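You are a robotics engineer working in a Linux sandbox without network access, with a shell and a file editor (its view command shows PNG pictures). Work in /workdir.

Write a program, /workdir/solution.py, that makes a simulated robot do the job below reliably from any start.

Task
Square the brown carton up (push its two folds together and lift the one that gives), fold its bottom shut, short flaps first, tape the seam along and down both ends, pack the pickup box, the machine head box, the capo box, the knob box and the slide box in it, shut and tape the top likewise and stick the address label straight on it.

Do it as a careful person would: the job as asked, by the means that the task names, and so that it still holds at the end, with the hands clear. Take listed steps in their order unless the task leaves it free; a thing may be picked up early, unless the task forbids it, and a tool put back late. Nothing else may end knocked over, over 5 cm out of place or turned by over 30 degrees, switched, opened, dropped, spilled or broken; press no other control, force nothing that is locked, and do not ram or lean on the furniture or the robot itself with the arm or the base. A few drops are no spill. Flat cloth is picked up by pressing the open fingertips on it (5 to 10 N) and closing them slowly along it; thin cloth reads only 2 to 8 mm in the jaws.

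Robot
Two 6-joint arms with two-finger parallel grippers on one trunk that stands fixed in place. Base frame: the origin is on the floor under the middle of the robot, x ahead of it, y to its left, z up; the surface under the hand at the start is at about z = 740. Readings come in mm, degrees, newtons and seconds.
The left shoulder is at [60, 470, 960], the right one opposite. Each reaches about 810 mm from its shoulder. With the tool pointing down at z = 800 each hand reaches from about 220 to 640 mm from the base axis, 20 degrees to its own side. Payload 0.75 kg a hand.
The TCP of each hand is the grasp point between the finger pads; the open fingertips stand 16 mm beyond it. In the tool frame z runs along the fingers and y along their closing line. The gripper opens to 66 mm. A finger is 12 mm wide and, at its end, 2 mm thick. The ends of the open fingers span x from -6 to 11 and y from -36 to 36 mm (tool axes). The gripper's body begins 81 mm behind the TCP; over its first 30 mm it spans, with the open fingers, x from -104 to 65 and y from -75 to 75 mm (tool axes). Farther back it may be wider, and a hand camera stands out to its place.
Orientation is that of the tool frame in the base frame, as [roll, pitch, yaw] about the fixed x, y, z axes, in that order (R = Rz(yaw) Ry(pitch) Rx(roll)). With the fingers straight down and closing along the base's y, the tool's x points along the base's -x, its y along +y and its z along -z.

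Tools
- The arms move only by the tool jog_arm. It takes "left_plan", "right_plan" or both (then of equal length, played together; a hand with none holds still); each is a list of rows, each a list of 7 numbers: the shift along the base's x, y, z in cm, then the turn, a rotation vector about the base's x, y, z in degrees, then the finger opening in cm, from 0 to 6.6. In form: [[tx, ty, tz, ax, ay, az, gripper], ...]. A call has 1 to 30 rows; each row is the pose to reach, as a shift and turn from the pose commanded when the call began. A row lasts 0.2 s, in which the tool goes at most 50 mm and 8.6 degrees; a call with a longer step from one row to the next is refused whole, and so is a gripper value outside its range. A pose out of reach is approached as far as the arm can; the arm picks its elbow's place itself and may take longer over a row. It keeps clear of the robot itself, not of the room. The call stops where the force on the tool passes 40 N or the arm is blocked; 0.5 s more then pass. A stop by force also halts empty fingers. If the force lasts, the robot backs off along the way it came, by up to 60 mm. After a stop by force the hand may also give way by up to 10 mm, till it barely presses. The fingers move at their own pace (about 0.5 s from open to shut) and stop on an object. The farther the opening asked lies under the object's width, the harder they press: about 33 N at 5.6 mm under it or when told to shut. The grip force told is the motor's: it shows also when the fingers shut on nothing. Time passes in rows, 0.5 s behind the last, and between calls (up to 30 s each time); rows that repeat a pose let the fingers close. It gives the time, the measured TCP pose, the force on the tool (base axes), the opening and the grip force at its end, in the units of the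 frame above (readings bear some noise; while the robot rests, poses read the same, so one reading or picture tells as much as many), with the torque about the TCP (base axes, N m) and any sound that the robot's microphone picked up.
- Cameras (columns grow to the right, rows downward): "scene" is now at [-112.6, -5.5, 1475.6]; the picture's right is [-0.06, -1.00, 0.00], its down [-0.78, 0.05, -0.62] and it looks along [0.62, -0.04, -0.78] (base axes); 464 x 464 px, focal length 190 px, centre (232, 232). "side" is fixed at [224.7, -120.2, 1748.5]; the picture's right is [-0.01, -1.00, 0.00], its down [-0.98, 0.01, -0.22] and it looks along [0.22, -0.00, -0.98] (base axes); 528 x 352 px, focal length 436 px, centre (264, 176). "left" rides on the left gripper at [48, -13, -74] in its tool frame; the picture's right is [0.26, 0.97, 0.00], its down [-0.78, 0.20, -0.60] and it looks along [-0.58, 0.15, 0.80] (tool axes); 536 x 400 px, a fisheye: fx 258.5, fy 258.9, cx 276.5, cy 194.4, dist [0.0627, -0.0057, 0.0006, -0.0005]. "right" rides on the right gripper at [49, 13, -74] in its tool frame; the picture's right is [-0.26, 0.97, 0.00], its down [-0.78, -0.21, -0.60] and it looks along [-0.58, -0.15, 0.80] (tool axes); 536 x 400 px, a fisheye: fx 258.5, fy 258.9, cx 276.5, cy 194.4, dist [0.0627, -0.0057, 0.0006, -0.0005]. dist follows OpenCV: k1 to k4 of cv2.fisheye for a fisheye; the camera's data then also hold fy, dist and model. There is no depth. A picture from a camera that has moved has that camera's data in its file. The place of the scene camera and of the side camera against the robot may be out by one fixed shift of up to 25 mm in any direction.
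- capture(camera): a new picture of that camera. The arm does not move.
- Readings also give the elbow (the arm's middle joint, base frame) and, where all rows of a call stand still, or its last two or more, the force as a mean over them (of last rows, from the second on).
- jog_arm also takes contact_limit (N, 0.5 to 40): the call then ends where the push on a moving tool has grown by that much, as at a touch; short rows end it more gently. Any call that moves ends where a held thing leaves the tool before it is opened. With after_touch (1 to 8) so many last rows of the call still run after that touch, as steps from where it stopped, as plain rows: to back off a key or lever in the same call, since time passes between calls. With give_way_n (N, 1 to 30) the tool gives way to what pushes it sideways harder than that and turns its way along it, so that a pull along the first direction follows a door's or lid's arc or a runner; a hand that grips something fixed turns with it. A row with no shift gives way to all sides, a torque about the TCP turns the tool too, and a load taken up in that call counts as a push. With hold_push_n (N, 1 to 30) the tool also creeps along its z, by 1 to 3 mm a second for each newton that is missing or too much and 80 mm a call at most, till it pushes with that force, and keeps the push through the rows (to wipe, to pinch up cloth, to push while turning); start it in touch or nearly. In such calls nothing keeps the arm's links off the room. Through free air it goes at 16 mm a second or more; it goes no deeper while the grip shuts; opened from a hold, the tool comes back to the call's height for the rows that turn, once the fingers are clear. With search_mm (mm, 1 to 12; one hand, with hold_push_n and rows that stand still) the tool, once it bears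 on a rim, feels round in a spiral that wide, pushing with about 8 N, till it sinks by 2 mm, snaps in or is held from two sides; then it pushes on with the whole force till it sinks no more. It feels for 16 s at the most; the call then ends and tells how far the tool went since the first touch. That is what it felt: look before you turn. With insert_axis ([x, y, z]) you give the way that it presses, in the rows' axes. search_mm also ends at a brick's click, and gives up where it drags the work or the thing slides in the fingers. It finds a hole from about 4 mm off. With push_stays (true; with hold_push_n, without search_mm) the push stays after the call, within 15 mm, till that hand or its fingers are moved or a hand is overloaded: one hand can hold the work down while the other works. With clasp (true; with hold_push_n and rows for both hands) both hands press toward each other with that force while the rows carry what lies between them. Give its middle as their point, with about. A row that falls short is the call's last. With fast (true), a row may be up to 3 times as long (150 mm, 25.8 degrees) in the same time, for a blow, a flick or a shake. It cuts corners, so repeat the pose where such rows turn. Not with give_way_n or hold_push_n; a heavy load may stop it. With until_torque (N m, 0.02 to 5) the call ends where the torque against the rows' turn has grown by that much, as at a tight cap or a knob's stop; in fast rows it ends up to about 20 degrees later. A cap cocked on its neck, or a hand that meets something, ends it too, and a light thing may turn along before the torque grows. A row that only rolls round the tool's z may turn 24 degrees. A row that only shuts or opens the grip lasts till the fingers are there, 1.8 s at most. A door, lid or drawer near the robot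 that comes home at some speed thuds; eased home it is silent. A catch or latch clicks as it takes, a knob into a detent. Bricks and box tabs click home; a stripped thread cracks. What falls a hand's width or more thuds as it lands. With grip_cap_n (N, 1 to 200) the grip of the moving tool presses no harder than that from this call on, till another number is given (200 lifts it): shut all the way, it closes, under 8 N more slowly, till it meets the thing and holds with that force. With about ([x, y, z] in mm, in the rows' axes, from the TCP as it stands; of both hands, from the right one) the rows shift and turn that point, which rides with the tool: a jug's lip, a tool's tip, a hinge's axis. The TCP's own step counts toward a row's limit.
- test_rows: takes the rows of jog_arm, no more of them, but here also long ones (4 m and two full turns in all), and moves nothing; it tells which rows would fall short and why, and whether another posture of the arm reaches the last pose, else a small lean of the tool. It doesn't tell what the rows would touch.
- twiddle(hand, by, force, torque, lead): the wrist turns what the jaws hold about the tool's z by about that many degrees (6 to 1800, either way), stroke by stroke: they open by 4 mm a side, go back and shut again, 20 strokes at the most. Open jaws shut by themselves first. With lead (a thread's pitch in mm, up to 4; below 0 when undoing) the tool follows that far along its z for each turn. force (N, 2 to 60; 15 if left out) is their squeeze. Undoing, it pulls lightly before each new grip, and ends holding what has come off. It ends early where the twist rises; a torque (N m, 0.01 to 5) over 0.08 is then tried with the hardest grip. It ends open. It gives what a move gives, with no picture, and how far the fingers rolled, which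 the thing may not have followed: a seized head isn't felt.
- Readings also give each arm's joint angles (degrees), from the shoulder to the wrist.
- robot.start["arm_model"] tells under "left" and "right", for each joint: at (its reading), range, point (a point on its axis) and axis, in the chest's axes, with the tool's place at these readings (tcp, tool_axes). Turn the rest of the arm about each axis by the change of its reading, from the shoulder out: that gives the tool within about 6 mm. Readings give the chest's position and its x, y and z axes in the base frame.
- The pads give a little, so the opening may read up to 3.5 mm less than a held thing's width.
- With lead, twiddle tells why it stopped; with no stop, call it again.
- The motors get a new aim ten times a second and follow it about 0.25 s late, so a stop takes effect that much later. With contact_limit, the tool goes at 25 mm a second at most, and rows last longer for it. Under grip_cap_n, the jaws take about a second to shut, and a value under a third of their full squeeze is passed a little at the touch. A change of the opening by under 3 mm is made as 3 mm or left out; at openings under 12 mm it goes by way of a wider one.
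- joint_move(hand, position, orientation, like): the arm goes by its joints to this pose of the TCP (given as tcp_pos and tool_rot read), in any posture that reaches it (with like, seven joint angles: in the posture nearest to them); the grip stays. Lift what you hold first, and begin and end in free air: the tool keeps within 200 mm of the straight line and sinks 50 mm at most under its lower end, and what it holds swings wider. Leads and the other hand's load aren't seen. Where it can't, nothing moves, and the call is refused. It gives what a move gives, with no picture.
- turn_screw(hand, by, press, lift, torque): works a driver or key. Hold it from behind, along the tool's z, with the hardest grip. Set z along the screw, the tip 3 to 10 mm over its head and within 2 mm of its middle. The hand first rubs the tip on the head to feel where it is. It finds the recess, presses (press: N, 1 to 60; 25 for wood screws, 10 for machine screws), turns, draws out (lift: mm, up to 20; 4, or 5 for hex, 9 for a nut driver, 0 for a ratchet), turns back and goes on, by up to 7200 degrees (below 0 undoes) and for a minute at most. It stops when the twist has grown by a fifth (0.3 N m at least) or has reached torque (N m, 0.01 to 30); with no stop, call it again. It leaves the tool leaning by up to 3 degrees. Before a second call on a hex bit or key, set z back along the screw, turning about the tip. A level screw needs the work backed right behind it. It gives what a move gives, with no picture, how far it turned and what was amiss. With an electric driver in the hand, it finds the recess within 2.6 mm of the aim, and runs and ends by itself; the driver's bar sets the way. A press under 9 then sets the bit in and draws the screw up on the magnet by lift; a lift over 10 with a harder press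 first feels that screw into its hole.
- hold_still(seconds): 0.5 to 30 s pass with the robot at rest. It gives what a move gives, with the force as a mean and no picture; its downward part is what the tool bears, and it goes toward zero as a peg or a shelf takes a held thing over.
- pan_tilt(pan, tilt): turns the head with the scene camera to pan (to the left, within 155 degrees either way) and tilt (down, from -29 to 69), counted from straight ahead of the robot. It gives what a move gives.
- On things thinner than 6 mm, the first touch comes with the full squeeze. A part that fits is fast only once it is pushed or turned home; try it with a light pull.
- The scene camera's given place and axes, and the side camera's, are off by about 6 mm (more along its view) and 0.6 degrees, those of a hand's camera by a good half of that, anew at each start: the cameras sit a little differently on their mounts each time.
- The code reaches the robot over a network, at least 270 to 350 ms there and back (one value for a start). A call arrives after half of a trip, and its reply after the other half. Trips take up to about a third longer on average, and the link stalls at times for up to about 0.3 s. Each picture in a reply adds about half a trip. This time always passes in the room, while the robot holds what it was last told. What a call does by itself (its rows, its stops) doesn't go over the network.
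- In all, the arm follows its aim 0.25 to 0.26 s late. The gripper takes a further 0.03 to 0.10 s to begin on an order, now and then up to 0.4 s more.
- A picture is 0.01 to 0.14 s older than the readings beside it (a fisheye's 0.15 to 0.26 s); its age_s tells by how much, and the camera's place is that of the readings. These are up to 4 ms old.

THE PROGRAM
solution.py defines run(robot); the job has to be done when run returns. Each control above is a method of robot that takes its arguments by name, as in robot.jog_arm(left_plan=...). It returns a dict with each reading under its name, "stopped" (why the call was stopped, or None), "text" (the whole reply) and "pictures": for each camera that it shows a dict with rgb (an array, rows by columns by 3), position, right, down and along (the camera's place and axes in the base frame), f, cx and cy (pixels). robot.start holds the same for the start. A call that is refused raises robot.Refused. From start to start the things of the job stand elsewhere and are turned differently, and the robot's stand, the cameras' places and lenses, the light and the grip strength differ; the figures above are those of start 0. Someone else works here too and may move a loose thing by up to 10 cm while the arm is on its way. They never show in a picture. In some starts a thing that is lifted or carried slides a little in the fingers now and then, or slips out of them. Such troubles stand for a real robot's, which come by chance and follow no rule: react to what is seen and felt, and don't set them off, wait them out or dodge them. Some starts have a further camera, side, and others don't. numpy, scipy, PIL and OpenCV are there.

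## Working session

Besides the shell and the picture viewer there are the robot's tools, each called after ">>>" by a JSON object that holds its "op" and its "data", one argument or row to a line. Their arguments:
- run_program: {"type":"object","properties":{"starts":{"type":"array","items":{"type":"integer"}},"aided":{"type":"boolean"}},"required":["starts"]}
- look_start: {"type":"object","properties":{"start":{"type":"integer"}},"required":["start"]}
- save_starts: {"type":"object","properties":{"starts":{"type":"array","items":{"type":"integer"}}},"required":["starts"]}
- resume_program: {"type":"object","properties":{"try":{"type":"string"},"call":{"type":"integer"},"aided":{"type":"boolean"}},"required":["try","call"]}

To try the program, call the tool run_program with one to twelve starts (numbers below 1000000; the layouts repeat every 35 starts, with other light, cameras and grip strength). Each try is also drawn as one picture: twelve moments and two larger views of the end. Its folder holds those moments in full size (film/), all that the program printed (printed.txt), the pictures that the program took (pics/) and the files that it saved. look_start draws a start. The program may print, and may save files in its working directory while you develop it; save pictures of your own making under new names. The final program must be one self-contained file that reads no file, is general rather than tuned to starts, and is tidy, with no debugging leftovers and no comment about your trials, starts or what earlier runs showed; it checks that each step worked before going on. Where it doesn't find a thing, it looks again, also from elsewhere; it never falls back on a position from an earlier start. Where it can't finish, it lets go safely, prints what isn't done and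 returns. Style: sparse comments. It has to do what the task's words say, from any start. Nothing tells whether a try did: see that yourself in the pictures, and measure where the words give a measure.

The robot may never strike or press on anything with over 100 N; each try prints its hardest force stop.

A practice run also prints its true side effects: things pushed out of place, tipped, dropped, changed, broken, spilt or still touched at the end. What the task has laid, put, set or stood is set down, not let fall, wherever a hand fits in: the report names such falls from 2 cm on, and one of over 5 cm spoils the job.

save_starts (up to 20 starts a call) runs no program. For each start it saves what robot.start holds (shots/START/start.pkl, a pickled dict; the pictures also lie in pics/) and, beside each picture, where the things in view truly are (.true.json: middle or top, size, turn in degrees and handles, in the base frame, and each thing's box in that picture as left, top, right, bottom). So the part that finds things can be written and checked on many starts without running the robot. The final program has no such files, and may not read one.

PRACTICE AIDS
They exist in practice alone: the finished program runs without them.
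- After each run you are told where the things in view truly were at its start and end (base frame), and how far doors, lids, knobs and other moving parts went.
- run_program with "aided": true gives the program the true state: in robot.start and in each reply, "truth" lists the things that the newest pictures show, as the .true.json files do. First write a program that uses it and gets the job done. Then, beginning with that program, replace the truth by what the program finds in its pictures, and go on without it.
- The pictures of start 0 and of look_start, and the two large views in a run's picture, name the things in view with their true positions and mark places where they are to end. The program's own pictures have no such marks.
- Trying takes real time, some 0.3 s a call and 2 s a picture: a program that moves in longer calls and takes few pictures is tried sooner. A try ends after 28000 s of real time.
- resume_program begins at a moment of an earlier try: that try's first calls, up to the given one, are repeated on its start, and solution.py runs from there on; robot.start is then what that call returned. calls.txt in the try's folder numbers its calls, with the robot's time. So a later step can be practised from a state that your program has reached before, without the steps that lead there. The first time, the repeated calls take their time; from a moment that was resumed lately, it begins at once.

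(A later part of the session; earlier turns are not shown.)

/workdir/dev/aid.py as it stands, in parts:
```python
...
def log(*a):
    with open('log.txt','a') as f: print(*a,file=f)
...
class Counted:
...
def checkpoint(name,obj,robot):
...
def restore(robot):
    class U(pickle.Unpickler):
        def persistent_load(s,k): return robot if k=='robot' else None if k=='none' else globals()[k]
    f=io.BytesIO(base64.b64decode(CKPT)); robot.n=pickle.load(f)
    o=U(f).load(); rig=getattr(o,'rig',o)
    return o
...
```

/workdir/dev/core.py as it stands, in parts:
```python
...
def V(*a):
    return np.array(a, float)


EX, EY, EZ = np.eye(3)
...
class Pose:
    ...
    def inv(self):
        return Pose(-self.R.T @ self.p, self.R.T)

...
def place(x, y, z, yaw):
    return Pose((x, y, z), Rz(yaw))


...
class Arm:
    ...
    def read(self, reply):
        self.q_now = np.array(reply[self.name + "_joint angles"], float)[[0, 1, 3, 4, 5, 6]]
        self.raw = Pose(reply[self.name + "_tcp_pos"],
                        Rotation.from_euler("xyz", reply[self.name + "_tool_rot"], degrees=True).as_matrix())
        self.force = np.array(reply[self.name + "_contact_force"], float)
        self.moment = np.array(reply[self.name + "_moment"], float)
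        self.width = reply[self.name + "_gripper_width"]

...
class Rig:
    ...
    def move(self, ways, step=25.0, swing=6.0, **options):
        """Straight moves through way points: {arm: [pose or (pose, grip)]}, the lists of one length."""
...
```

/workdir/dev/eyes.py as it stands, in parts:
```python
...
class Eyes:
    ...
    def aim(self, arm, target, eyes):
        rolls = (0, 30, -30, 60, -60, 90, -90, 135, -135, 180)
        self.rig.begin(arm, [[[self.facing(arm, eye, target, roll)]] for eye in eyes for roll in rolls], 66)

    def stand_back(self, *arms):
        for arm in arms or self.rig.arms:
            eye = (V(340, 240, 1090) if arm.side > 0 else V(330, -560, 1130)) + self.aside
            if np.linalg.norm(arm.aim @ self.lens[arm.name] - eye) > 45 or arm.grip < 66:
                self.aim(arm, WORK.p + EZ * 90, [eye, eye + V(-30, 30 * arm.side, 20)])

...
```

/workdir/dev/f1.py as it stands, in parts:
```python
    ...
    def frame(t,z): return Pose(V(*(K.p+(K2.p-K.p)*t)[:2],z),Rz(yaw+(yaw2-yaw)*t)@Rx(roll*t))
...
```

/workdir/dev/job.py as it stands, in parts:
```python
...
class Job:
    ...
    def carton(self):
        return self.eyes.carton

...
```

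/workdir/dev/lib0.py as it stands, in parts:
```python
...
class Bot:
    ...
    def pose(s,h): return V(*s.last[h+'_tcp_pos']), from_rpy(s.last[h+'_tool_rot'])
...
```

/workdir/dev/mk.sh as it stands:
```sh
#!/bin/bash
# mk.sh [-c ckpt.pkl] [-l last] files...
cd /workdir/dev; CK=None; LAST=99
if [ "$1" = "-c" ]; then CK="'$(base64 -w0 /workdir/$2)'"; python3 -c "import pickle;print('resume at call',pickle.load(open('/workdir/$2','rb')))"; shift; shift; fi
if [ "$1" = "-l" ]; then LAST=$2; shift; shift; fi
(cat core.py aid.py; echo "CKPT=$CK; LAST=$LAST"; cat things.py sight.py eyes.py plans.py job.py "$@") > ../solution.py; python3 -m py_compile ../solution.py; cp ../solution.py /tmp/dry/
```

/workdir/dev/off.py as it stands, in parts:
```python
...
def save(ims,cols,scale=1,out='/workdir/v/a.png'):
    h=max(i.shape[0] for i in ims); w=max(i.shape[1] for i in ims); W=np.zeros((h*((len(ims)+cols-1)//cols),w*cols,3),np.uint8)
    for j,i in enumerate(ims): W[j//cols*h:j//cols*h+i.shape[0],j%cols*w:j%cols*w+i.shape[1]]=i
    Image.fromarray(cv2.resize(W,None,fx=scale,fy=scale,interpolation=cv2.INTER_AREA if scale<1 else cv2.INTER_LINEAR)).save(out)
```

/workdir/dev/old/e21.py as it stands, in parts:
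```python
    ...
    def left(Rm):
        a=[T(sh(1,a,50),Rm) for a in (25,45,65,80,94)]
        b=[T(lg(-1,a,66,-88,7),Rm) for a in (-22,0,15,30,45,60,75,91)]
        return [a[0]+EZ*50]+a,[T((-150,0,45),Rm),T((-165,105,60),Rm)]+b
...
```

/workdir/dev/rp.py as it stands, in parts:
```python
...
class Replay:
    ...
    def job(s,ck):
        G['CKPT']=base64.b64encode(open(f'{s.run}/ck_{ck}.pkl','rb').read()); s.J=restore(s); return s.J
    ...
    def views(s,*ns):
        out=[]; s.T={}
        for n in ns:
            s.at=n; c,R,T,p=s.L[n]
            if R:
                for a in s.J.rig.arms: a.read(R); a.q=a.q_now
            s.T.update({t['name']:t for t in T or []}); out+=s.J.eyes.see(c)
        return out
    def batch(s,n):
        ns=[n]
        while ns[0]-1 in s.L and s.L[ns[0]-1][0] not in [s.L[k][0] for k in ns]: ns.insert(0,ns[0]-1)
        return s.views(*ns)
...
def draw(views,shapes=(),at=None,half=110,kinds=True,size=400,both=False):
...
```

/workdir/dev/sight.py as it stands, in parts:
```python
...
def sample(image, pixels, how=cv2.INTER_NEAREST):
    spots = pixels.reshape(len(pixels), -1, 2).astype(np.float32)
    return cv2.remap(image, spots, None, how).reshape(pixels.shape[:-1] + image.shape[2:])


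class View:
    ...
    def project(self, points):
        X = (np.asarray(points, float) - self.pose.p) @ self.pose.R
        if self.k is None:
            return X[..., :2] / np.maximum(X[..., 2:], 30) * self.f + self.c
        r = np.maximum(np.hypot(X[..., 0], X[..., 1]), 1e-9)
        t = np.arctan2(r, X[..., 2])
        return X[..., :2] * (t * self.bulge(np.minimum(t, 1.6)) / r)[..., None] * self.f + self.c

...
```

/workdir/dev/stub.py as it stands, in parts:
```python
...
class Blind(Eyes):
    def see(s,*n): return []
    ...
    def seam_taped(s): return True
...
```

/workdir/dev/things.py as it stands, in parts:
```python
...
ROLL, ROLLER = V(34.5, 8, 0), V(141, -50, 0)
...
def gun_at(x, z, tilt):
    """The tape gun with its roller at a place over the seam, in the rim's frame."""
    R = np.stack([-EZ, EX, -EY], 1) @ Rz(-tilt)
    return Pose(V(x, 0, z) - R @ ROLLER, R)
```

```bash
cd /workdir/runs; grep -E "TAPE|see label|=====" 075_start22/log.txt | cut -c1-160; grep -E "TAPE|see label" 075_start3/log.txt | cut -c1-160
```

```text
===== 0 find the things t 0.0 call 0
===== 1 make room t 124.5 call 49
===== 2 square the carton up t 375.9 call 191
===== 3 stand it bottom up t 607.6 call 302
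===== 4 fold the bottom shut t 643.9 call 320
===== 5 tape the bottom t 726.1 call 356
TAPE [1.0, 1.0, 1.0, 1.0, 1.0, 1.0, 0.0] [90.  86.2 88.  85.2]
===== 6 turn it on its side t 896.1 call 442
===== 7 stand it upright t 972.5 call 481
===== 8 spread the flaps t 1011.9 call 501
===== 9 pack the boxes t 1043.6 call 519
===== 10 fold the top shut t 1534.9 call 845
===== 11 tape the top t 1614.6 call 880
TAPE [1.0, 1.0, 1.0, 1.0, 1.0, 0.92, 0.0] [85.3 89.5 84.  87.1]
===== 12 stick the label on t 1791.1 call 967
  see label #971 23/2 [517.2 190.2 815. ] -8 err[-0.8  1.2  0. ] 0.4 
  see label #979 22/3 [517.3 190.5 815. ] -7 err[-0.7  1.5  0. ] 0.6 
  see label #985 53/5 [515.7 190.1 815. ] -7 err[-2.3  1.1  0. ] 0.7 
  see label #997 4/55 [515.  182.1 815. ] -4 err[ 122.   -23.9 -104. ] 4.2 0
  see label #1031 57/0 [ 353.8 -196.5  844.3] -52 err[-0.2  0.5 -0.7] -0.1 [ 1.2 14.4  0. ] 1.0
TAPE [0.0, 0.0, 0.0, 0.0, 0.0, 0.0, 0.0] [89.9 66.9 66.  53.3]
TAPE [1.0, 1.0, 1.0, 1.0, 1.0, 1.0, 0.0] [90.  87.7 86.5 79.3]
TAPE [1.0, 1.0, 1.0, 1.0, 1.0, 0.54, 0.0] [89.2 85.2 82.3 86.7]
  see label #1076 51/4 [530.3  23.9 815. ] -3 err[ 3.3 -0.1  0. ] -0.0 
  see label #1084 51/4 [530.3  23.9 815. ] -3 err[ 3.3 -0.1  0. ] 0.1 
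  see label #1090 49/3 [529.8  23.4 815. ] -3 err[ 2.8 -0.6  0. ] -0.0 
  see label #1100 3/38 [528.8  14.6 815. ] 3 err[ 129.8  -15.4 -104. ] 4.6 0
  see label #1134 55/0 [ 360.5 -200.8  844.3] -50 err[ 3.5 -0.8 -0.7] 0.2 [ 2.  18.2  0. ] 3.2
```

View /workdir/runs/075_start22/film.png

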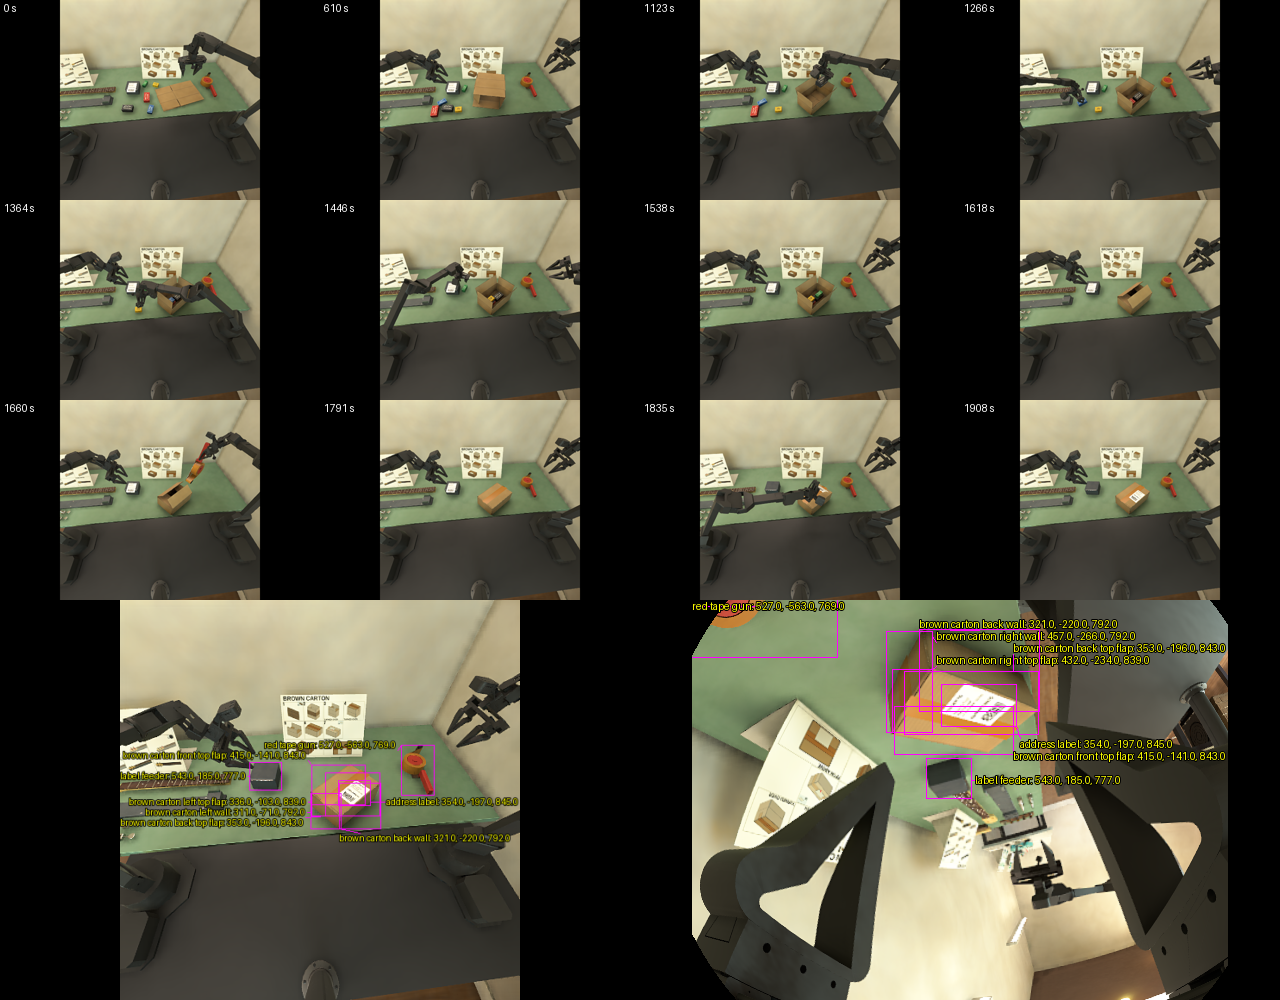

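```bash
cd /workdir/dev; cat > /tmp/t1.py <<'EOF'
exec(open('/workdir/dev/rp.py').read())
R=Replay('075_start22'); J=R.job(12)
vs=R.batch(967); c=J.carton
rows=[]
for end in (-1,1):
    draw(vs,[],c.frame@V(end*122,0,-20),110,kinds=False,size=330); rows.append(np.array(Image.open('/workdir/v/a.png')))
Image.fromarray(np.vstack(rows)).save('/workdir/v/a.png')
print([ (v.name,c.frame.inv()@v.pose.p) for v in vs])
EOF
python3 /tmp/t1.py; grep -E "^(tape|span|steady|off)" ../runs/075_start22/log.txt | tail -24 | cut -c1-125
```

```text
[('scene', array([-439.4, -296.8,  635.9])), ('side', array([-587.5,  175.9, 1029.7])), ('left', array([-362.2,  230.1,  251.4])), ('right', array([ 276. , -264.4,  290. ]))]
tape #421 r e[-0.7 -1.  -2.3] F[ 6.2 -4.1 -5.4] w23 roller[-153.    -2.2  -59.4] 12rip  | C[319, -232, 871] yaw-51 tilt90 bbf
tape #422 r e[-0.6  1.1 -1.2] F[-2.   0.9 -5.9] w23 roller[-181.8    0.7   -1.7] 12rip  | C[319, -232, 871] yaw-51 tilt90 bbf
tape #423 r e[-0.1 -0.1 -0. ] F[-1.3  1.2 -5.9] w22 roller[-190.3   -0.9   85. ] 12rip snap | C[319, -232, 871] yaw-51 tilt90
span #911 l e[ 8.9 -0.2 32.1] F[-1.8  0.4 15.3] w66  | C[438, -134, 792] yaw-54 tilt90 btf=90 fbf=90 ftf=90 lbf=89.7 ltf=89.7
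tape #919 r e[11.6 -1.3  2.2] F[ 7.6  1.1 -8.3] w24 roller[117.6  -0.4 -35.9] 2rip snap | C[438, -134, 792] yaw-54 tilt90 btf
tape #920 r e[11.9 -0.9  2.1] F[ 8.   0.3 -7.6] w24 roller[117.5  -0.4  -6.8] 3rip snap | C[438, -134, 792] yaw-54 tilt90 btf
tape #921 r e[ 2.1 -0.5  2. ] F[-3.  -4.5 -5. ] w23 roller[120.5  -1.    5. ] 3rip snap | C[438, -134, 792] yaw-54 tilt90 btf
tape #922 r e[ 0.1 -0.4  1.8] F[-2.8 -4.1 -5.9] w22 roller[124.9   0.2  15.4] 3rip snap | C[438, -134, 792] yaw-54 tilt90 btf
tape #923 r e[-0.   0.5  1.2] F[ 0.2  0.3 -7.8] w22 roller[120.5   0.7  23.4] 3rip snap | C[438, -134, 792] yaw-54 tilt90 btf
tape #924 r e[ 0.2  0.7 -0.3] F[ 3.5  4.6 -2.7] w22 roller[110.4   1.2  21. ] 3rip snap | C[438, -134, 792] yaw-54 tilt90 btf
tape #925 r e[-1.1  2.7  5.4] F[3.4 2.4 4. ] w22 roller[101.3   6.9  10.2] 4rip snap | C[438, -134, 792] yaw-54 tilt90 btf=90
tape #926 r e[0.6 1.  6.4] F[3.  4.8 0.3] w22 roller[31.2  4.5 10. ] 6rip snap | C[438, -134, 792] yaw-54 tilt90 btf=90.3 ftf
steady #935 l e[ 3.7 -0.1 19.4] F[-8.3 -0.8 13.3] w0  | C[438, -134, 792] yaw-54 tilt90 btf=90.1 ftf=90.1 ltf=89.8 lw=87.6 rt
tape #937 r e[ 0.4  2.3 10.1] F[ 2.8 -3.5  1.6] w22 roller[-41.4   7.2  13.1] 10rip snap | C[438, -134, 792] yaw-54 tilt90 bt
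tape #938 r e[1.5 2.7 8.5] F[ 4.6 -2.5 -0.4] w22 roller[-97.6   5.6  12. ] 12rip snap | C[438, -134, 792] yaw-54 tilt90 btf=9
tape #939 r e[0.1 0.9 8.4] F[ 5.1 -2.7 -0.5] w22 roller[-122.3    3.6   11.1] 13rip snap | C[438, -134, 792] yaw-54 tilt90 bt
tape #940 r e[-1.4  1.  -0.1] F[ 7.  -5.3 -5.1] w22 roller[-142.5    0.8    1. ] 13rip snap | C[438, -134, 792] yaw-54 tilt90
tape #941 r e[-1.2  0.1 -1. ] F[-1.1  1.  -2.6] w22 roller[-141.9    0.3   -7.5] 13rip snap | C[438, -134, 792] yaw-54 tilt90
tape #942 r e[-4.4 -1.1 -0.4] F[-9.8  4.4 -4. ] w22 roller[-126.9   -0.9  -16.6] 13rip snap | C[438, -134, 792] yaw-54 tilt90
tape #943 r e[-4.6 -1.6 -0.8] F[-7.6  3.6 -4.2] w22 roller[-122.2   -1.   -35.8] 13rip snap | C[438, -134, 792] yaw-54 tilt90
tape #944 r e[-6.2 -1.3 -1.2] F[-4.8  0.2 -1.8] w22 roller[-121.4   -1.2  -61. ] 13rip snap | C[438, -134, 792] yaw-54 tilt90
tape #945 r e[-1.  -1.5 -1.1] F[ 6.7 -5.1 -4.1] w22 roller[-153.3   -3.1  -58.2] 13rip snap | C[438, -134, 792] yaw-54 tilt90
tape #946 r e[-2.3  0.2 -1.4] F[-7.1  4.9 -3. ] w22 roller[-185.2   -2.2   -2.5] 13rip snap | C[439, -134, 792] yaw-54 tilt90
tape #947 r e[-2.  -0.4 -1.4] F[-3.5  5.8 -0.8] w22 roller[-192.8   -2.2   83.7] 13rip snapsnap | C[439, -134, 792] yaw-54 ti
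```

View /workdir/v/a.png

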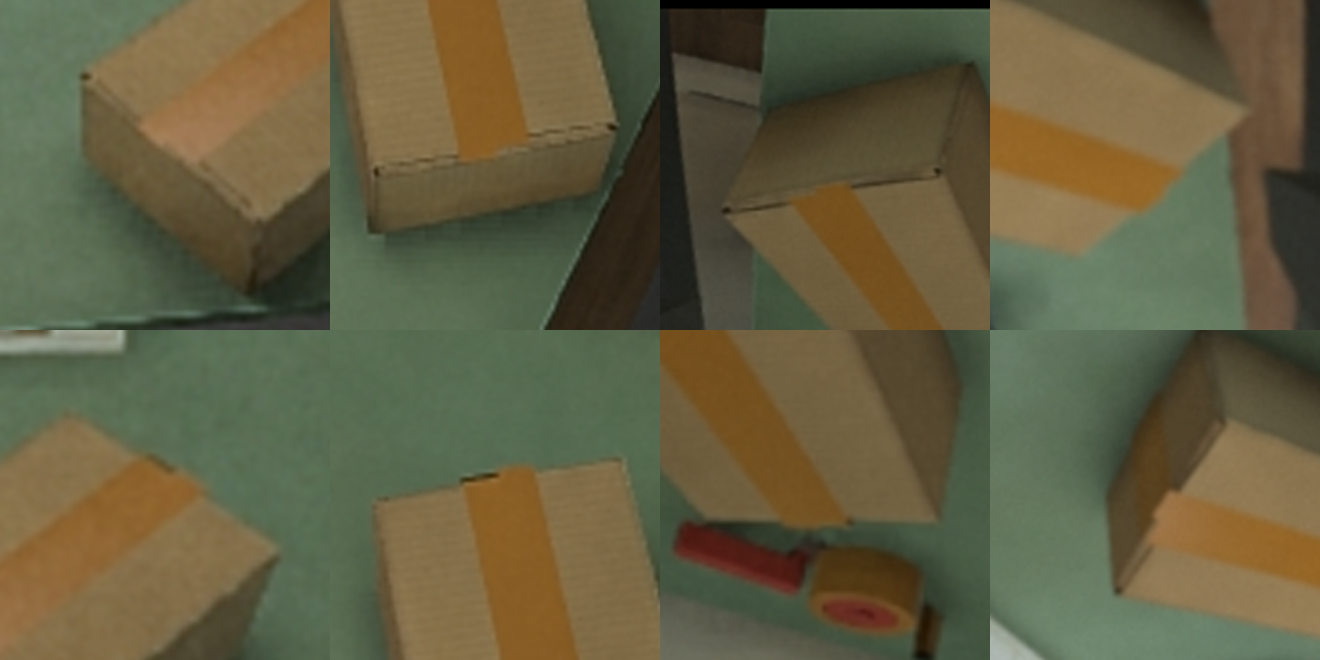

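```bash
cd /workdir/runs; grep -l "snap" */log.txt | tr '\n' ' '; echo; f=$(grep -l "snap" */log.txt | grep start20 | tail -1); echo $f; grep -E "^(tape|off|steady)" $f | tail -19 | cut -c1-110; echo; sed -n 917,948p 075_start22/calls.txt | cut -c1-260 | grep -v capture | head -30
```

```text
044_start20/log.txt 047_start20/log.txt 048_start20/log.txt 050_start20/log.txt 063_start20/log.txt 064_start20/log.txt 065_start20/log.txt 069_start20/log.txt 072_start20/log.txt 074_start22/log.txt 075_start13/log.txt 075_start22/log.txt 075_start3/log.txt 
072_start20/log.txt
tape #377 r e[ 9.5 -2.8 -1.2] F[ 5.5 -0.1 -7.4] w23 roller[114.   -2.9  -9.8] 2rip  | C[313, -225, 871] yaw-53
tape #378 r e[-0.3 -0.7  0.1] F[-3.2 -4.1 -6.5] w23 roller[116.6  -0.9   3.7] 2rip  | C[313, -225, 871] yaw-53
tape #379 r e[-0.2 -0.3  0.1] F[-3.3 -3.8 -6.7] w22 roller[123.7  -0.4  14.2] 2rip  | C[313, -225, 871] yaw-53
tape #380 r e[ 0.5 -0.4 -2.4] F[ 0.6 -0.4 -6.8] w22 roller[121.7  -1.9  19.4] 2rip  | C[313, -225, 871] yaw-53
tape #381 r e[ 0.1 -0.7 -1.2] F[ 3.5  4.1 -1.7] w22 roller[111.4  -0.8  19.6] 2rip  | C[313, -225, 871] yaw-53
tape #382 r e[-2.8 -1.3  9.5] F[4.2 3.9 4.8] w22 roller[102.5   4.1  13. ] 3rip  | C[313, -225, 871] yaw-53 ti
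tape #383 r e[-0.4 -1.5  8.6] F[2.8 3.5 3.7] w22 roller[30.5  4.5 12.3] 5rip  | C[313, -225, 871] yaw-53 tilt9
steady #391 l e[ 3.9 -3.2 25.9] F[ 2.  -0.2 13.1] w0  | C[313, -225, 871] yaw-53 tilt90 bbf=90.1 btf=0.8 fbf=9
tape #393 r e[ 2.3 -0.3  9. ] F[ 2.9 -4.1  1.9] w22 roller[-38.2   4.2  12.1] 8rip  | C[314, -225, 871] yaw-53
tape #394 r e[3.1 0.2 7. ] F[ 5.9 -4.  -1.8] w22 roller[-95.3   3.1  10.9] 11rip  | C[313, -225, 871] yaw-53 t
tape #395 r e[1.8 0.4 6.1] F[ 6.1 -3.9 -1.4] w22 roller[-118.8    1.5   10.3] 12rip  | C[313, -225, 871] yaw-5
tape #396 r e[-0.8 -1.3 -2.2] F[ 6.3 -4.9 -5.9] w22 roller[-140.    -1.4    0.8] 12rip  | C[314, -225, 871] ya
tape #397 r e[-1.9 -2.  -3.2] F[-4.   1.8 -2.8] w22 roller[-142.3   -3.4   -9.3] 12rip  | C[314, -225, 871] ya
tape #398 r e[-6.5 -4.4 -1.3] F[-11.4   5.7  -3.5] w22 roller[-130.6   -3.7  -18.6] 13rip  | C[314, -225, 871]
tape #399 r e[-7.8 -5.4 -1.1] F[-10.3   4.8  -3.1] w22 roller[-126.6   -3.6  -37. ] 14rip  | C[314, -225, 871]
tape #400 r e[-7.4 -4.8 -3.4] F[-5.8  1.1 -1.2] w22 roller[-123.6   -4.   -63.9] 14rip  | C[314, -225, 871] ya
off #401 r e[-1.3 -1.5 -2.4] F[ 3.3 -2.3 -4.5] w22 roller[-152.9   -4.1  -58.8] 14rip  | C[314, -225, 871] yaw
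off #402 r e[-2.5  0.5 -0.9] F[-0.8  0.1 -5.9] w22 roller[-185.2   -0.5   -1.9] 14rip  | C[314, -225, 871] yaw
off #403 r e[-1.2 -0.6 -0.7] F[ 0.   1.2 -6.6] w22 roller[-191.7   -0.5   84.4] 14rip snap | C[314, -225, 871]

917 1676.8 s jog_arm
918 1677.8 s jog_arm
919 1683.3 s jog_arm
920 1685.4 s jog_arm
921 1687.4 s jog_arm
922 1688.9 s jog_arm
923 1690.1 s jog_arm
924 1691.6 s jog_arm
925 1693.3 s jog_arm
926 1697.5 s jog_arm
927 1700.2 s jog_arm
928 1704.9 s jog_arm
929 1707.4 s joint_move
934 1711.6 s jog_arm
935 1714.7 s jog_arm
936 1721.6 s jog_arm
937 1722.8 s jog_arm
938 1729.7 s jog_arm
939 1733.2 s jog_arm
940 1735.0 s jog_arm
941 1736.3 s jog_arm
942 1738.2 s jog_arm
943 1739.9 s jog_arm
944 1741.9 s jog_arm
945 1743.8 s jog_arm
946 1747.3 s jog_arm
947 1751.6 s jog_arm
948 1754.1 s jog_arm
```

```bash
cd /workdir/dev; for r in 075_start13 075_start3; do echo $r; grep -E "^(tape|steady|TAPE)" ../runs/$r/log.txt | grep -A9 "^steady" | cut -c1-100 | sed 's/ | .*//; s/ w2[0-9]//' ; grep -B1 TAPE ../runs/$r/log.txt | cut -c1-60; done; ls ../runs/072_start20/ | head -20
```

```text
075_start13
steady #462 l e[ 4.3  0.9 25.5] F[ 3.3  0.7 14.6] w0 
tape #464 r e[ 3.3  1.5 11.6] F[ 3.  -2.4  2.7] roller[-36.8   7.1  14.8] 9rip 
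tape #465 r e[3.1 2.1 9.9] F[ 4.5 -3.1  0.2] roller[-95.1   5.5  14.1] 11rip 
tape #466 r e[1.7 1.7 9.5] F[ 6.7 -3.   1.2] roller[-118.8    4.3   13.9] 12rip 
tape #467 r e[-0.9 -0.6 -0.3] F[ 6.6 -4.5 -6.2] roller[-141.3    0.2    1.6] 12rip 
tape #468 r e[-1.5 -1.5 -1.4] F[-1.4  1.1 -2.4] roller[-142.6   -1.7   -8.2] 12rip 
tape #469 r e[-4.8 -3.  -2.3] F[-10.3   5.   -3. ] roller[-127.6   -2.3  -18.6] 12rip 
tape #470 r e[-6.4 -2.8 -3.2] F[-10.5   4.3  -3.7] roller[-124.4   -0.6  -38.5] 13rip 
tape #471 r e[-7.  -3.  -2.4] F[-4.7  0.6 -1.2] roller[-123.1   -1.6  -62.7] 13rip 
tape #472 r e[-1.6 -1.5 -4. ] F[ 6.9 -4.6 -4.7] roller[-154.2   -3.9  -61.4] 13rip 
  see carton #495 186/8 [ 376.2 -181.9  922. ] -55 S skew 88
TAPE [1.0, 1.0, 1.0, 1.0, 1.0, 1.0, 1.0] [90.4 83.7 87.1 84.
075_start3
steady #481 l e[ 5.5  0.3 26.9] F[ 2.8 -0.1 14.3] w0 
tape #483 r e[ 2.2 -1.2 10.9] F[ 3.2 -3.8  1.6] roller[-39.1   4.   14. ] 9rip 
tape #484 r e[2.4 0.6 9.3] F[ 5.2 -3.2  0.1] roller[-96.    3.   13.3] 11rip 
tape #485 r e[3.3 1.1 8.5] F[ 6.2 -3.6  0. ] roller[-117.     3.3   13. ] 12rip 
tape #486 r e[-0.4 -1.2 -1. ] F[ 6.4 -3.7 -5. ] roller[-141.1   -1.7    0.5] 12rip 
tape #487 r e[-1.9 -1.  -1.2] F[ 0.1  0.7 -1.5] roller[-142.4   -1.3   -7.6] 12rip 
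tape #488 r e[-5.9 -2.7  0.2] F[-10.2   4.8  -3.3] roller[-129.    -0.7  -16.3] 12rip 
tape #489 r e[-6.3 -3.1 -0.2] F[-9.9  5.4 -3.4] roller[-124.2   -1.1  -35.3] 12rip 
tape #490 r e[-6.6 -2.9 -0.1] F[-3.6  0.6 -2.1] roller[-123.1   -1.3  -60.9] 12rip 
tape #491 r e[-1.4 -2.5 -1.6] F[ 5.9 -4.8 -4. ] roller[-153.9   -4.   -58.9] 12rip 
  see carton #423 142/9 [ 389.4 -182.5  922. ] -52 S skew 88
TAPE [0.0, 0.0, 0.0, 0.0, 0.0, 0.0, 0.0] [89.9 66.9 66.  53.
--
  see carton #513 160/8 [ 385.6 -176.8  922. ] -51 S skew 88
TAPE [1.0, 1.0, 1.0, 1.0, 1.0, 1.0, 0.0] [90.  87.7 86.5 79.
--
  see carton #1072 183/25 [ 379.3 -188.3  842.6] -52 S skew 
TAPE [1.0, 1.0, 1.0, 1.0, 1.0, 0.54, 0.0] [89.2 85.2 82.3 86
calls.txt
ck_1.pkl
ck_10.pkl
ck_2.pkl
ck_3.pkl
ck_4.pkl
ck_5.pkl
ck_6.pkl
ck_7.pkl
ck_8.pkl
ck_9.pkl
film
film.png
log.txt
pics
printed.txt
solution.py
```

```bash
cd /workdir/dev; cat > /tmp/t1.py <<'EOF'
exec(open('/workdir/dev/rp.py').read())
R=Replay('075_start22'); J=R.job(5)
ns=[n for n in sorted(R.L) if 356<n<445 and R.L[n][0]=='right']; print(ns)
g=J.eyes.gun
v=R.views(ns[1])[0]
# orthographic top view of the lying gun
xs,ys=np.meshgrid(np.arange(-170,190,0.5),np.arange(90,-100,-0.5))
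P=g@np.dstack([xs,ys,xs*0+22])
im=np.clip(sample(v.colour,v.project(P),cv2.INTER_CUBIC)*np.array([90,110,85])*1.5,0,255).astype(np.uint8).copy()
for c,r in ((ROLL,53.6),(ROLLER,11)): cv2.circle(im,(int((c[0]+170)*2),int((90-c[1])*2)),int(r*2),(0,255,255),1)
v=R.views(ns[0])[0]
im2=np.clip(sample(v.colour,v.project(P),cv2.INTER_CUBIC)*np.array([90,110,85])*1.5,0,255).astype(np.uint8).copy()
v=R.views(ns[1]-1)[0]
im3=np.clip(sample(v.colour,v.project(P),cv2.INTER_CUBIC)*np.array([90,110,85])*1.5,0,255).astype(np.uint8).copy()
Image.fromarray(np.hstack([im,im3])).save('/workdir/v/a.png')
EOF
python3 /tmp/t1.py; for r in 044 047 048 050 063 064 065 069; do echo $r $(grep -E "roller" ../runs/${r}_start20/log.txt | sed 's/.*roller\[ *\([-0-9]*\)[.0-9]* *[-0-9.]* *\([-0-9]*\)[.0-9]* *\] *\([0-9]*\)rip *\([snap]*\).*/(\1,\2):\3\4/' | cut -c1-30 | tail -10 | tr '\n' ' '); done; grep -h "heard" ../runs/04[478]_start20/log.txt | sed 's/.*heard/heard/' | sort | uniq -c | sort -rn | head -5 | cut -c1-250
```

```text
[359, 364, 368, 377, 382, 391, 409, 431, 442]
044 (-120, 12, 12) roller [-120.1 (-140, 12, 12) roller [-138.9 (-175, 12, 12) roller [-174. (-185, 5, 20) roller [-184. (-185, -10, 20) roller [-183.1 (-185, -20, 30) roller [-188.7 (-185, -30, 35) roller [-190.2 (-190, -40, 40) roller [-192. (-200, -45, 47) roller [-196.4 (-230, 0, 30) roller [-230.3
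047 down roller [ 97. -40.1 15. roll roller [ 67.4 -42.8 14. down roller [ 36.8 -44.1 14. roll roller [ -1.6 -47.8 12. down roller [64.5 10.1 14.5] roll roller [30.3 7. 14.7] down roller [65.7 3.3 14.7] roll roller [28.1 0.9 12.6] down roller [61.6 4.8 14.9] roll roller [24.7 0.2 14.4]
048
050 x-40 z6 p0 roller [-1.6 5.6 x-100 z6 p-20 roller [-94.5 x-124 z6 p-30 roller [-117.7 x-140 z4 p-30 roller [-133.3 x-138 z-6 p-30 roller [-133.6 x-114 z-12 p-30 roller [-111.8 x-114 z-50 p-30 roller [-99.7 x-150 z-50 p-30 roller [-124.8 x-170 z0 p-20 roller [-171.7 x-170 z70 p0 roller [-170.3
063 (-40,13):7snap (-97,13):10snap (-123,13):11snap (-146,7):11snap (-147,-11):11snap (-126,-11):11snap (-129,-18):12snap (-153,-50):12snap (-181,1):12snap (-190,72):12snap
064 (-131,-20):10 (-129,-28):10 (-129,-35):11 (-128,-45):11 (-128,-52):11 (-128,-60):11 (-128,-68):11 (-151,-65):11 (-181,-2):11 (-188,65):11snap
065 (-94,14):13 (-117,14):14 (-137,3):14 (-137,-8):14 (-130,-16):14 (-128,-34):15 (-127,-61):15 (-152,-57):15 (-182,-0):15 (-186,75):15snap
069 (-97,14):12snap (-119,13):13snap (-140,3):13snap (-141,-4):13snap (-129,-13):14snap (-125,-34):15snap (-124,-59):16snap (-155,-58):16snap (-183,-0):16snap (-191,84):16snap
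      6 heard: rip
      3 heard: snap
      3 heard: rip, rip
```

View /workdir/v/a.png

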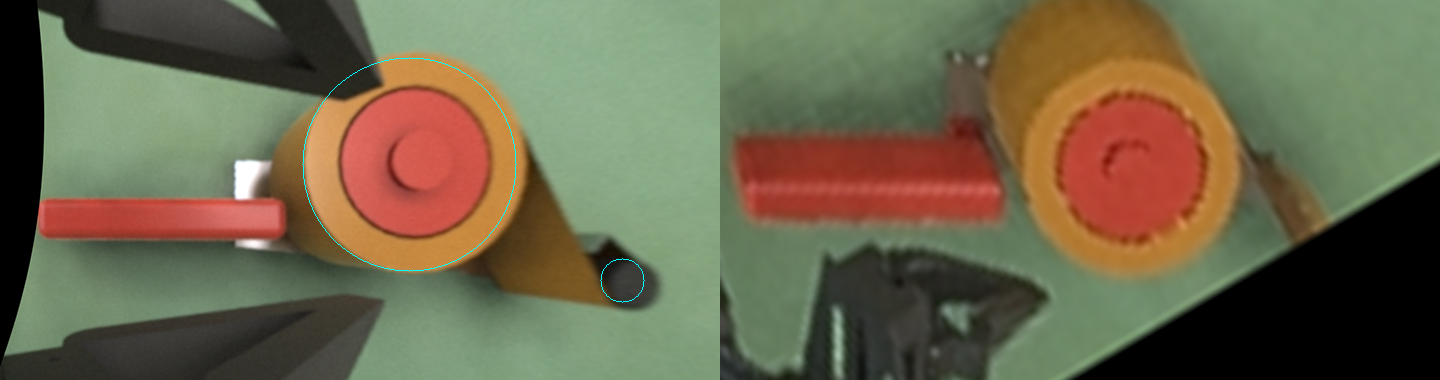

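```bash
cd /workdir/dev; awk '/===== 5/,/===== 6/' ../runs/075_start3/log.txt | grep -vE "alt|WHY" | head -24 | cut -c1-150 | sed 's/ bbf.*//'; awk '/===== 5/,/===== 6/' ../runs/075_start3/log.txt | grep WHY | head -1 | cut -c1-300; for r in 22 13; do grep -E "see gun" ../runs/075_start$r/log.txt | cut -c1-130; done
```

```text
===== 5 tape the bottom t 704.2 call 367
  see gun #370 30/1 [ 530.7 -681.3  769. ] 26 
begin fetch_gun right 2.6 [0] 36 [ -46.8   29.7   99.1 -116.6  -52.5 -110.7]
  see gun #377 101/1 [ 531.3 -681.3  769. ] 25 err[4.3 0.7 0. ] 0.1 
  see gun #382 102/2 [ 531.2 -681.2  769. ] 25 err[4.2 0.8 0. ] 0.4 
gun gripped #384 r e[1.4 1.8 0.7] F[-5.7 -1.   3.4] w22  | C[322, -232, 871] yaw-52 tilt90
begin start_tape right 2.7 [0] 1 [ -3.3   9.2  73.2  39.1  75.  -37.1]
JOINT MOVE refused it found no way there; nothing moved
  see gun #392 47/319 [ 566.1 -379.5 1087.2] -157 err[ 38.1  12.5 -13.8] -0.7 [30.8 21.4]
  see carton #392 120/5 [ 391.2 -184.1  922. ] -51 S skew 88(88.2) flaps [90. 91. 54. 45.]([88.6, 88.4, 52.6, 45.6]) err[ 2.5 -1. ] 0.5
begin start_tape left 2.1 [6] 18 [ 69.   40.2  48.8 -23.8  42.8  26.8]
span #394 l e[ 5.6 -4.3 33.8] F[ 3.6 -1.1 16.1] w66  | C[321, -233, 871] yaw-52 tilt90
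  see carton #398 86/3 [ 389.3 -184.   922. ] -52 S skew 88(88.1) flaps [90. 89. 91. 91.]([90.0, 90.0, 90.3, 90.3]) err[1.4 0.4] 0.5
tape #403 r e[-0.1 -1.4 -1.7] F[ 1.5  0.9 -7.2] w22 roller[ 95.6  -2.1 -35.6] 0rip  | C[322, -232, 871] yaw-52 tilt90
tape #404 r e[-0.1 -1.8 -1.4] F[ 0.4  0.3 -7.4] w22 roller[ 89.   -3.5 -35.9] 0rip  | C[321, -231, 871] yaw-52 tilt90
MISHAP no tape comes off the roll
begin start_tape right inf None 1 None
MISHAP the right arm can't work at [ 288.  -61. 1198.]
begin start_tape right inf None 1 None
MISHAP the right arm can't work at [ 288.  -61. 1198.]
begin start_tape right inf None 1 None
MISHAP the right arm can't work at [ 288.  -61. 1198.]
MISHAP the tape doesn't take
begin return_gun right 2.1 [0] 3 [-46.4  27.3  98.2  61.4  55.4  73. ]
WHY follow23/55
  see gun #359 70/2 [ 531.9 -558.9  769. ] -3 
  see gun #364 106/12 [ 532.7 -559.1  769. ] -3 err[4.7 2.9 0. ] 0.7 
  see gun #368 86/18 [ 532.4 -558.9  769. ] -3 err[4.4 3.1 0. ] 0.9 
  see gun #377 212/47 [ 552.5 -372.7 1084.2] 108 err[ 0.5  2.3 -2.8] 0.5 [4.8 6.3]
  see gun #382 207/64 [ 546.6 -373.4 1086.2] 133 err[-0.4  1.6 -3.8] 2.3 [0.6 0.5]
  see gun #431 144/21 [ 531.3 -562.8  878.1] -4 err[4.3 3.2 0.1] 1.0 [5.1 1.7]
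  see gun #883 70/1 [ 531.2 -561.2  769. ] -5 err[4.2 2.8 0. ] 0.6 
  see gun #890 123/13 [ 531.5 -561.3  769. ] -5 err[4.5 2.7 0. ] 0.7 
  see gun #894 103/17 [ 531.7 -561.2  769. ] -5 err[4.7 2.8 0. ] 0.7 
  see gun #903 209/38 [ 531.6 -379.4 1008.8] 88 err[ 0.6  1.6 -3.2] 0.2 [ 3.5 11.8]
  see gun #908 225/44 [ 522.9 -383.4 1010.1] 130 err[-0.1  1.6 -2.9] 1.8 [0.5 0.2]
  see gun #955 157/19 [ 529.7 -564.8  880.8] -6 err[ 3.7  3.2 -0.2] 0.3 [4.5 0.6]
  see gun #415 64/1 [ 503.  -613.4  769. ] -8 err[-3.   1.6  0. ] 0.6 
  see gun #420 124/7 [ 501.7 -613.9  769. ] -8 err[-4.3  1.1  0. ] 0.8 
  see gun #427 109/13 [ 501.8 -614.1  769. ] -8 err[-4.2  0.9  0. ] 0.7 
  see gun #436 301/55 [ 526.2 -392.3 1086.7] 115 err[-3.8 -2.3 -3.3] -0.9 [2.4 3.1]
  see gun #482 190/25 [ 498.4 -613.6  894.1] -8 err[-3.6  0.4 -0.9] 0.6 [1.7 1.5]
```

```bash
cd /workdir/dev; cat > x1.py <<'EOF'
class Done(Exception): pass
_note=note
def note(job,tag,*a,**k):
    _note(job,tag,*a,**k)
    if tag=='tape' and (job.carton.frame.inv()@(job.right.aim@job.hold.inv()@ROLLER))[0]<-95:
        checkpoint('c',job,job.rig.robot); raise Done
_run=run
def run(robot):
    try: _run(robot)
    except Done: pass
EOF
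./mk.sh -c runs/075_start22/ck_5.pkl stub.py x1.py
```

```text
resume at call 356
```

>>> {"op": "resume_program", "data": {
  "try": "075_start22",
  "call": 356,
  "aided": true
}}

```text
start 22: the program ran to its end; ended at 837 s after 58 calls; force stops 0; side effects: pc carton back bottom is still touched; pc gun is still touched; picture: runs/076_start22/film.png
truly, at the start (base frame, mm): pickup box middle [332.0, 221.0, 759.0], turned 83.0 degrees; brown carton inside top [390.0, -175.0, 823.0], turned -77.0 degrees; machine head box middle [437.0, 58.0, 756.0], turned -4.0 degrees; capo box middle [306.0, 29.0, 753.0], turned -17.0 degrees; knob box middle [589.0, -37.0, 754.0], turned -111.0 degrees; slide box middle [611.0, 70.0, 756.0], turned -28.0 degrees; address label middle [519.0, 185.0, 815.0], turned -96.0 degrees; machine head middle [354.0, 739.0, 765.0], turned 0.0 degrees; machine head middle [298.0, 739.0, 765.0], turned 0.0 degrees; machine head middle [354.0, 844.0, 765.0], turned 0.0 degrees; machine head middle [298.0, 844.0, 765.0], turned 0.0 degrees; bass neck middle [568.0, 719.0, 752.0], turned -90.0 degrees; brown carton front bottom flap middle [344.0, -185.0, 742.0], turned to 0.0 degrees (shut 90.0, open 0.0); brown carton left bottom flap middle [339.0, -145.0, 748.0], turned to 0.0 degrees (shut 90.0, open 0.0); brown carton back bottom flap middle [379.0, -341.0, 751.0], turned to 0.0 degrees (shut 90.0, open 0.0); brown carton left wall middle [424.0, -126.0, 748.0], turned to 2.0 degrees (shut 90.0, open 0.0)
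truly, at the end (base frame, mm): brown carton middle [316.0, -229.0, 871.0], turned -51.0 degrees; pickup box middle [332.0, 221.0, 759.0], turned 83.0 degrees; brown carton inside top [380.0, -177.0, 916.0], turned -51.0 degrees; machine head box middle [316.0, 325.0, 756.0], turned 180.0 degrees; capo box middle [406.0, 278.0, 753.0], turned 120.0 degrees; knob box middle [314.0, 131.0, 754.0], turned -90.0 degrees; slide box middle [548.0, 76.0, 756.0], turned -23.0 degrees; address label middle [519.0, 185.0, 815.0], turned -96.0 degrees; brown carton left bottom flap middle [329.0, -117.0, 918.0], turned to 89.9 degrees (shut 90.0, open 0.0); brown carton back bottom flap middle [416.0, -156.0, 922.0], turned to 90.2 degrees (shut 90.0, open 0.0); red tape gun middle [290.0, -63.0, 1077.0], turned -49.0 degrees; brown carton back wall middle [447.0, -130.0, 871.0], turned to 92.4 degrees (shut 90.0, open 0.0); brown carton left wall middle [304.0, -85.0, 871.0], turned to 87.6 degrees (shut 90.0, open 0.0); brown carton front bottom flap middle [348.0, -203.0, 922.0], turned to 90.2 degrees (shut 90.0, open 0.0); brown carton back top flap middle [447.0, -130.0, 780.0], turned to 0.8 degrees (shut 90.0, open 0.0); brown carton left top flap middle [304.0, -85.0, 784.0], turned to 0.0 degrees (shut 90.0, open 0.0)
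truly, parts that move: brown carton front bottom flap turns from 90 (shut) to 0 (open) degrees: 0 at the start, -5.3 to 90.3 on the way, 90.2 at the end; brown carton left bottom flap turns from 90 (shut) to 0 (open) degrees: 0 at the start, 0 to 92.1 on the way, 89.9 at the end; brown carton back bottom flap turns from 90 (shut) to 0 (open) degrees: 0 at the start, -3.1 to 90.3 on the way, 90.2 at the end; brown carton left wall turns from 90 (shut) to 0 (open) degrees: 2 at the start, 2 to 91.5 on the way, 87.6 at the end; brown carton back wall turns from 90 (shut) to 0 (open) degrees: 178 at the start, 88.5 to 178 on the way, 92.4 at the end; brown carton left top flap turns from 90 (shut) to 0 (open) degrees: 0 at the start, 0 to 0 on the way, 0 at the end; brown carton front top flap turns from 90 (shut) to 0 (open) degrees: 0 at the start, 0 to 3.4 on the way, 0.6 at the end; brown carton back top flap turns from 90 (shut) to 0 (open) degrees: 0 at the start, -0.1 to 3.8 on the way, 0.8 at the end
```

```bash
cd /workdir/dev; cat > x2.py <<'EOF'
def true_gun(job):
    T=Counted.T; t=T.get('red tape gun'); c=T.get('brown carton inside')
    if not t or not c or 'handles' not in t: return ''
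    F=place(*c['top'][:2],job.carton.frame.p[2],c['yaw']).inv()
    a,h=F@V(*t['centre']),F@V(*t['handles'][0]); d=a-h
    tilt=np.degrees(np.arctan2(-d[0],-d[2]))+10.66
    g=gun_at(0,0,tilt); r=a+g.R@ROLLER
    return f"TRUE tilt {tilt:.1f} roller {r} side {np.degrees(np.arcsin(d[1]/94.6)):.1f} {t.get('tilt')}"
def run(robot):
    robot=Counted(robot); job=restore(robot); rig=job.rig; right=job.right
    for key in KEYS:
        try: rig.move({right: job.carton.frame@gun_at(*key)@job.hold},step=5,swing=2.5)
        except Mishap as m: log('MISHAP',key,m)
        note(job,f'{key}',right,roller=True)
        job.eyes.see('side'); log('     ',true_gun(job))
    rig.move({job.left: job.left.aim+EZ*78},step=10); job.eyes.stand_back(job.left)
    job.eyes.seam_taped()
EOF
echo "KEYS=[(-122, 3, -50), (-138, 4, -52), (-138, -4, -52), (-118, -12, -52), (-112, -30, -52),(-110, -55, -52),(-150, -55, -52), (-180, 0, -30), (-190, 85, 0)]" > x3.py; ./mk.sh -c runs/076_start22/ck_c.pkl stub.py x2.py x3.py; tail -3 ../runs/076_start22/calls.txt
```

```text
resume at call 414
412 828.3 s jog_arm
413 829.6 s jog_arm
414 836.4 s jog_arm
```

>>> {"op": "resume_program", "data": {
  "try": "076_start22",
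  "call": 414,
  "aided": true
}}

```text
start 22: the program ran to its end; ended at 876 s after 24 calls; force stops 0; side effects: pc gun is still touched; picture: runs/077_start22/film.png
truly, at the start (base frame, mm): pickup box middle [332.0, 221.0, 759.0], turned 83.0 degrees; brown carton inside top [390.0, -175.0, 823.0], turned -77.0 degrees; machine head box middle [437.0, 58.0, 756.0], turned -4.0 degrees; capo box middle [306.0, 29.0, 753.0], turned -17.0 degrees; knob box middle [589.0, -37.0, 754.0], turned -111.0 degrees; slide box middle [611.0, 70.0, 756.0], turned -28.0 degrees; address label middle [519.0, 185.0, 815.0], turned -96.0 degrees; machine head middle [354.0, 739.0, 765.0], turned 0.0 degrees; machine head middle [298.0, 739.0, 765.0], turned 0.0 degrees; machine head middle [354.0, 844.0, 765.0], turned 0.0 degrees; machine head middle [298.0, 844.0, 765.0], turned 0.0 degrees; bass neck middle [568.0, 719.0, 752.0], turned -90.0 degrees; brown carton front bottom flap middle [344.0, -185.0, 742.0], turned to 0.0 degrees (shut 90.0, open 0.0); brown carton left bottom flap middle [339.0, -145.0, 748.0], turned to 0.0 degrees (shut 90.0, open 0.0); brown carton back bottom flap middle [379.0, -341.0, 751.0], turned to 0.0 degrees (shut 90.0, open 0.0); brown carton left wall middle [424.0, -126.0, 748.0], turned to 2.0 degrees (shut 90.0, open 0.0)
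truly, at the end (base frame, mm): brown carton middle [317.0, -228.0, 871.0], turned -51.0 degrees; pickup box middle [332.0, 221.0, 759.0], turned 83.0 degrees; brown carton inside top [380.0, -176.0, 916.0], turned -51.0 degrees; machine head box middle [316.0, 325.0, 756.0], turned 180.0 degrees; capo box middle [406.0, 278.0, 753.0], turned 120.0 degrees; knob box middle [314.0, 131.0, 754.0], turned -90.0 degrees; slide box middle [548.0, 76.0, 756.0], turned -23.0 degrees; address label middle [519.0, 185.0, 815.0], turned -96.0 degrees; red tape gun middle [292.0, -63.0, 1153.0], turned 111.0 degrees; brown carton left bottom flap middle [330.0, -117.0, 918.0], turned to 89.8 degrees (shut 90.0, open 0.0); brown carton left wall middle [305.0, -84.0, 871.0], turned to 87.6 degrees (shut 90.0, open 0.0); brown carton front bottom flap middle [349.0, -202.0, 922.0], turned to 90.1 degrees (shut 90.0, open 0.0); brown carton back bottom flap middle [416.0, -155.0, 922.0], turned to 90.1 degrees (shut 90.0, open 0.0); label feeder middle [545.0, 182.0, 777.0], turned -96.0 degrees; brown carton back wall middle [448.0, -129.0, 871.0], turned to 92.4 degrees (shut 90.0, open 0.0); brown carton left top flap middle [305.0, -84.0, 784.0], turned to 0.0 degrees (shut 90.0, open 0.0)
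truly, parts that move: brown carton front bottom flap turns from 90 (shut) to 0 (open) degrees: 0 at the start, 0 to 90.2 on the way, 90.1 at the end; brown carton left bottom flap turns from 90 (shut) to 0 (open) degrees: 0 at the start, 0 to 89.9 on the way, 89.8 at the end; brown carton back bottom flap turns from 90 (shut) to 0 (open) degrees: 0 at the start, 0 to 90.2 on the way, 90.1 at the end; brown carton left wall turns from 90 (shut) to 0 (open) degrees: 2 at the start, 2 to 87.6 on the way, 87.6 at the end; brown carton right bottom flap turns from 90 (shut) to 0 (open) degrees: 88.7 at the start, 88.7 to 89.9 on the way, 89.8 at the end; brown carton right wall turns from 90 (shut) to 0 (open) degrees: 87.6 at the start, 87.6 to 87.6 on the way, 87.6 at the end; brown carton back wall turns from 90 (shut) to 0 (open) degrees: 92.4 at the start, 92.4 to 92.4 on the way, 92.4 at the end; brown carton right top flap turns from 90 (shut) to 0 (open) degrees: -0 at the start, -0 to -0 on the way, -0 at the end
```

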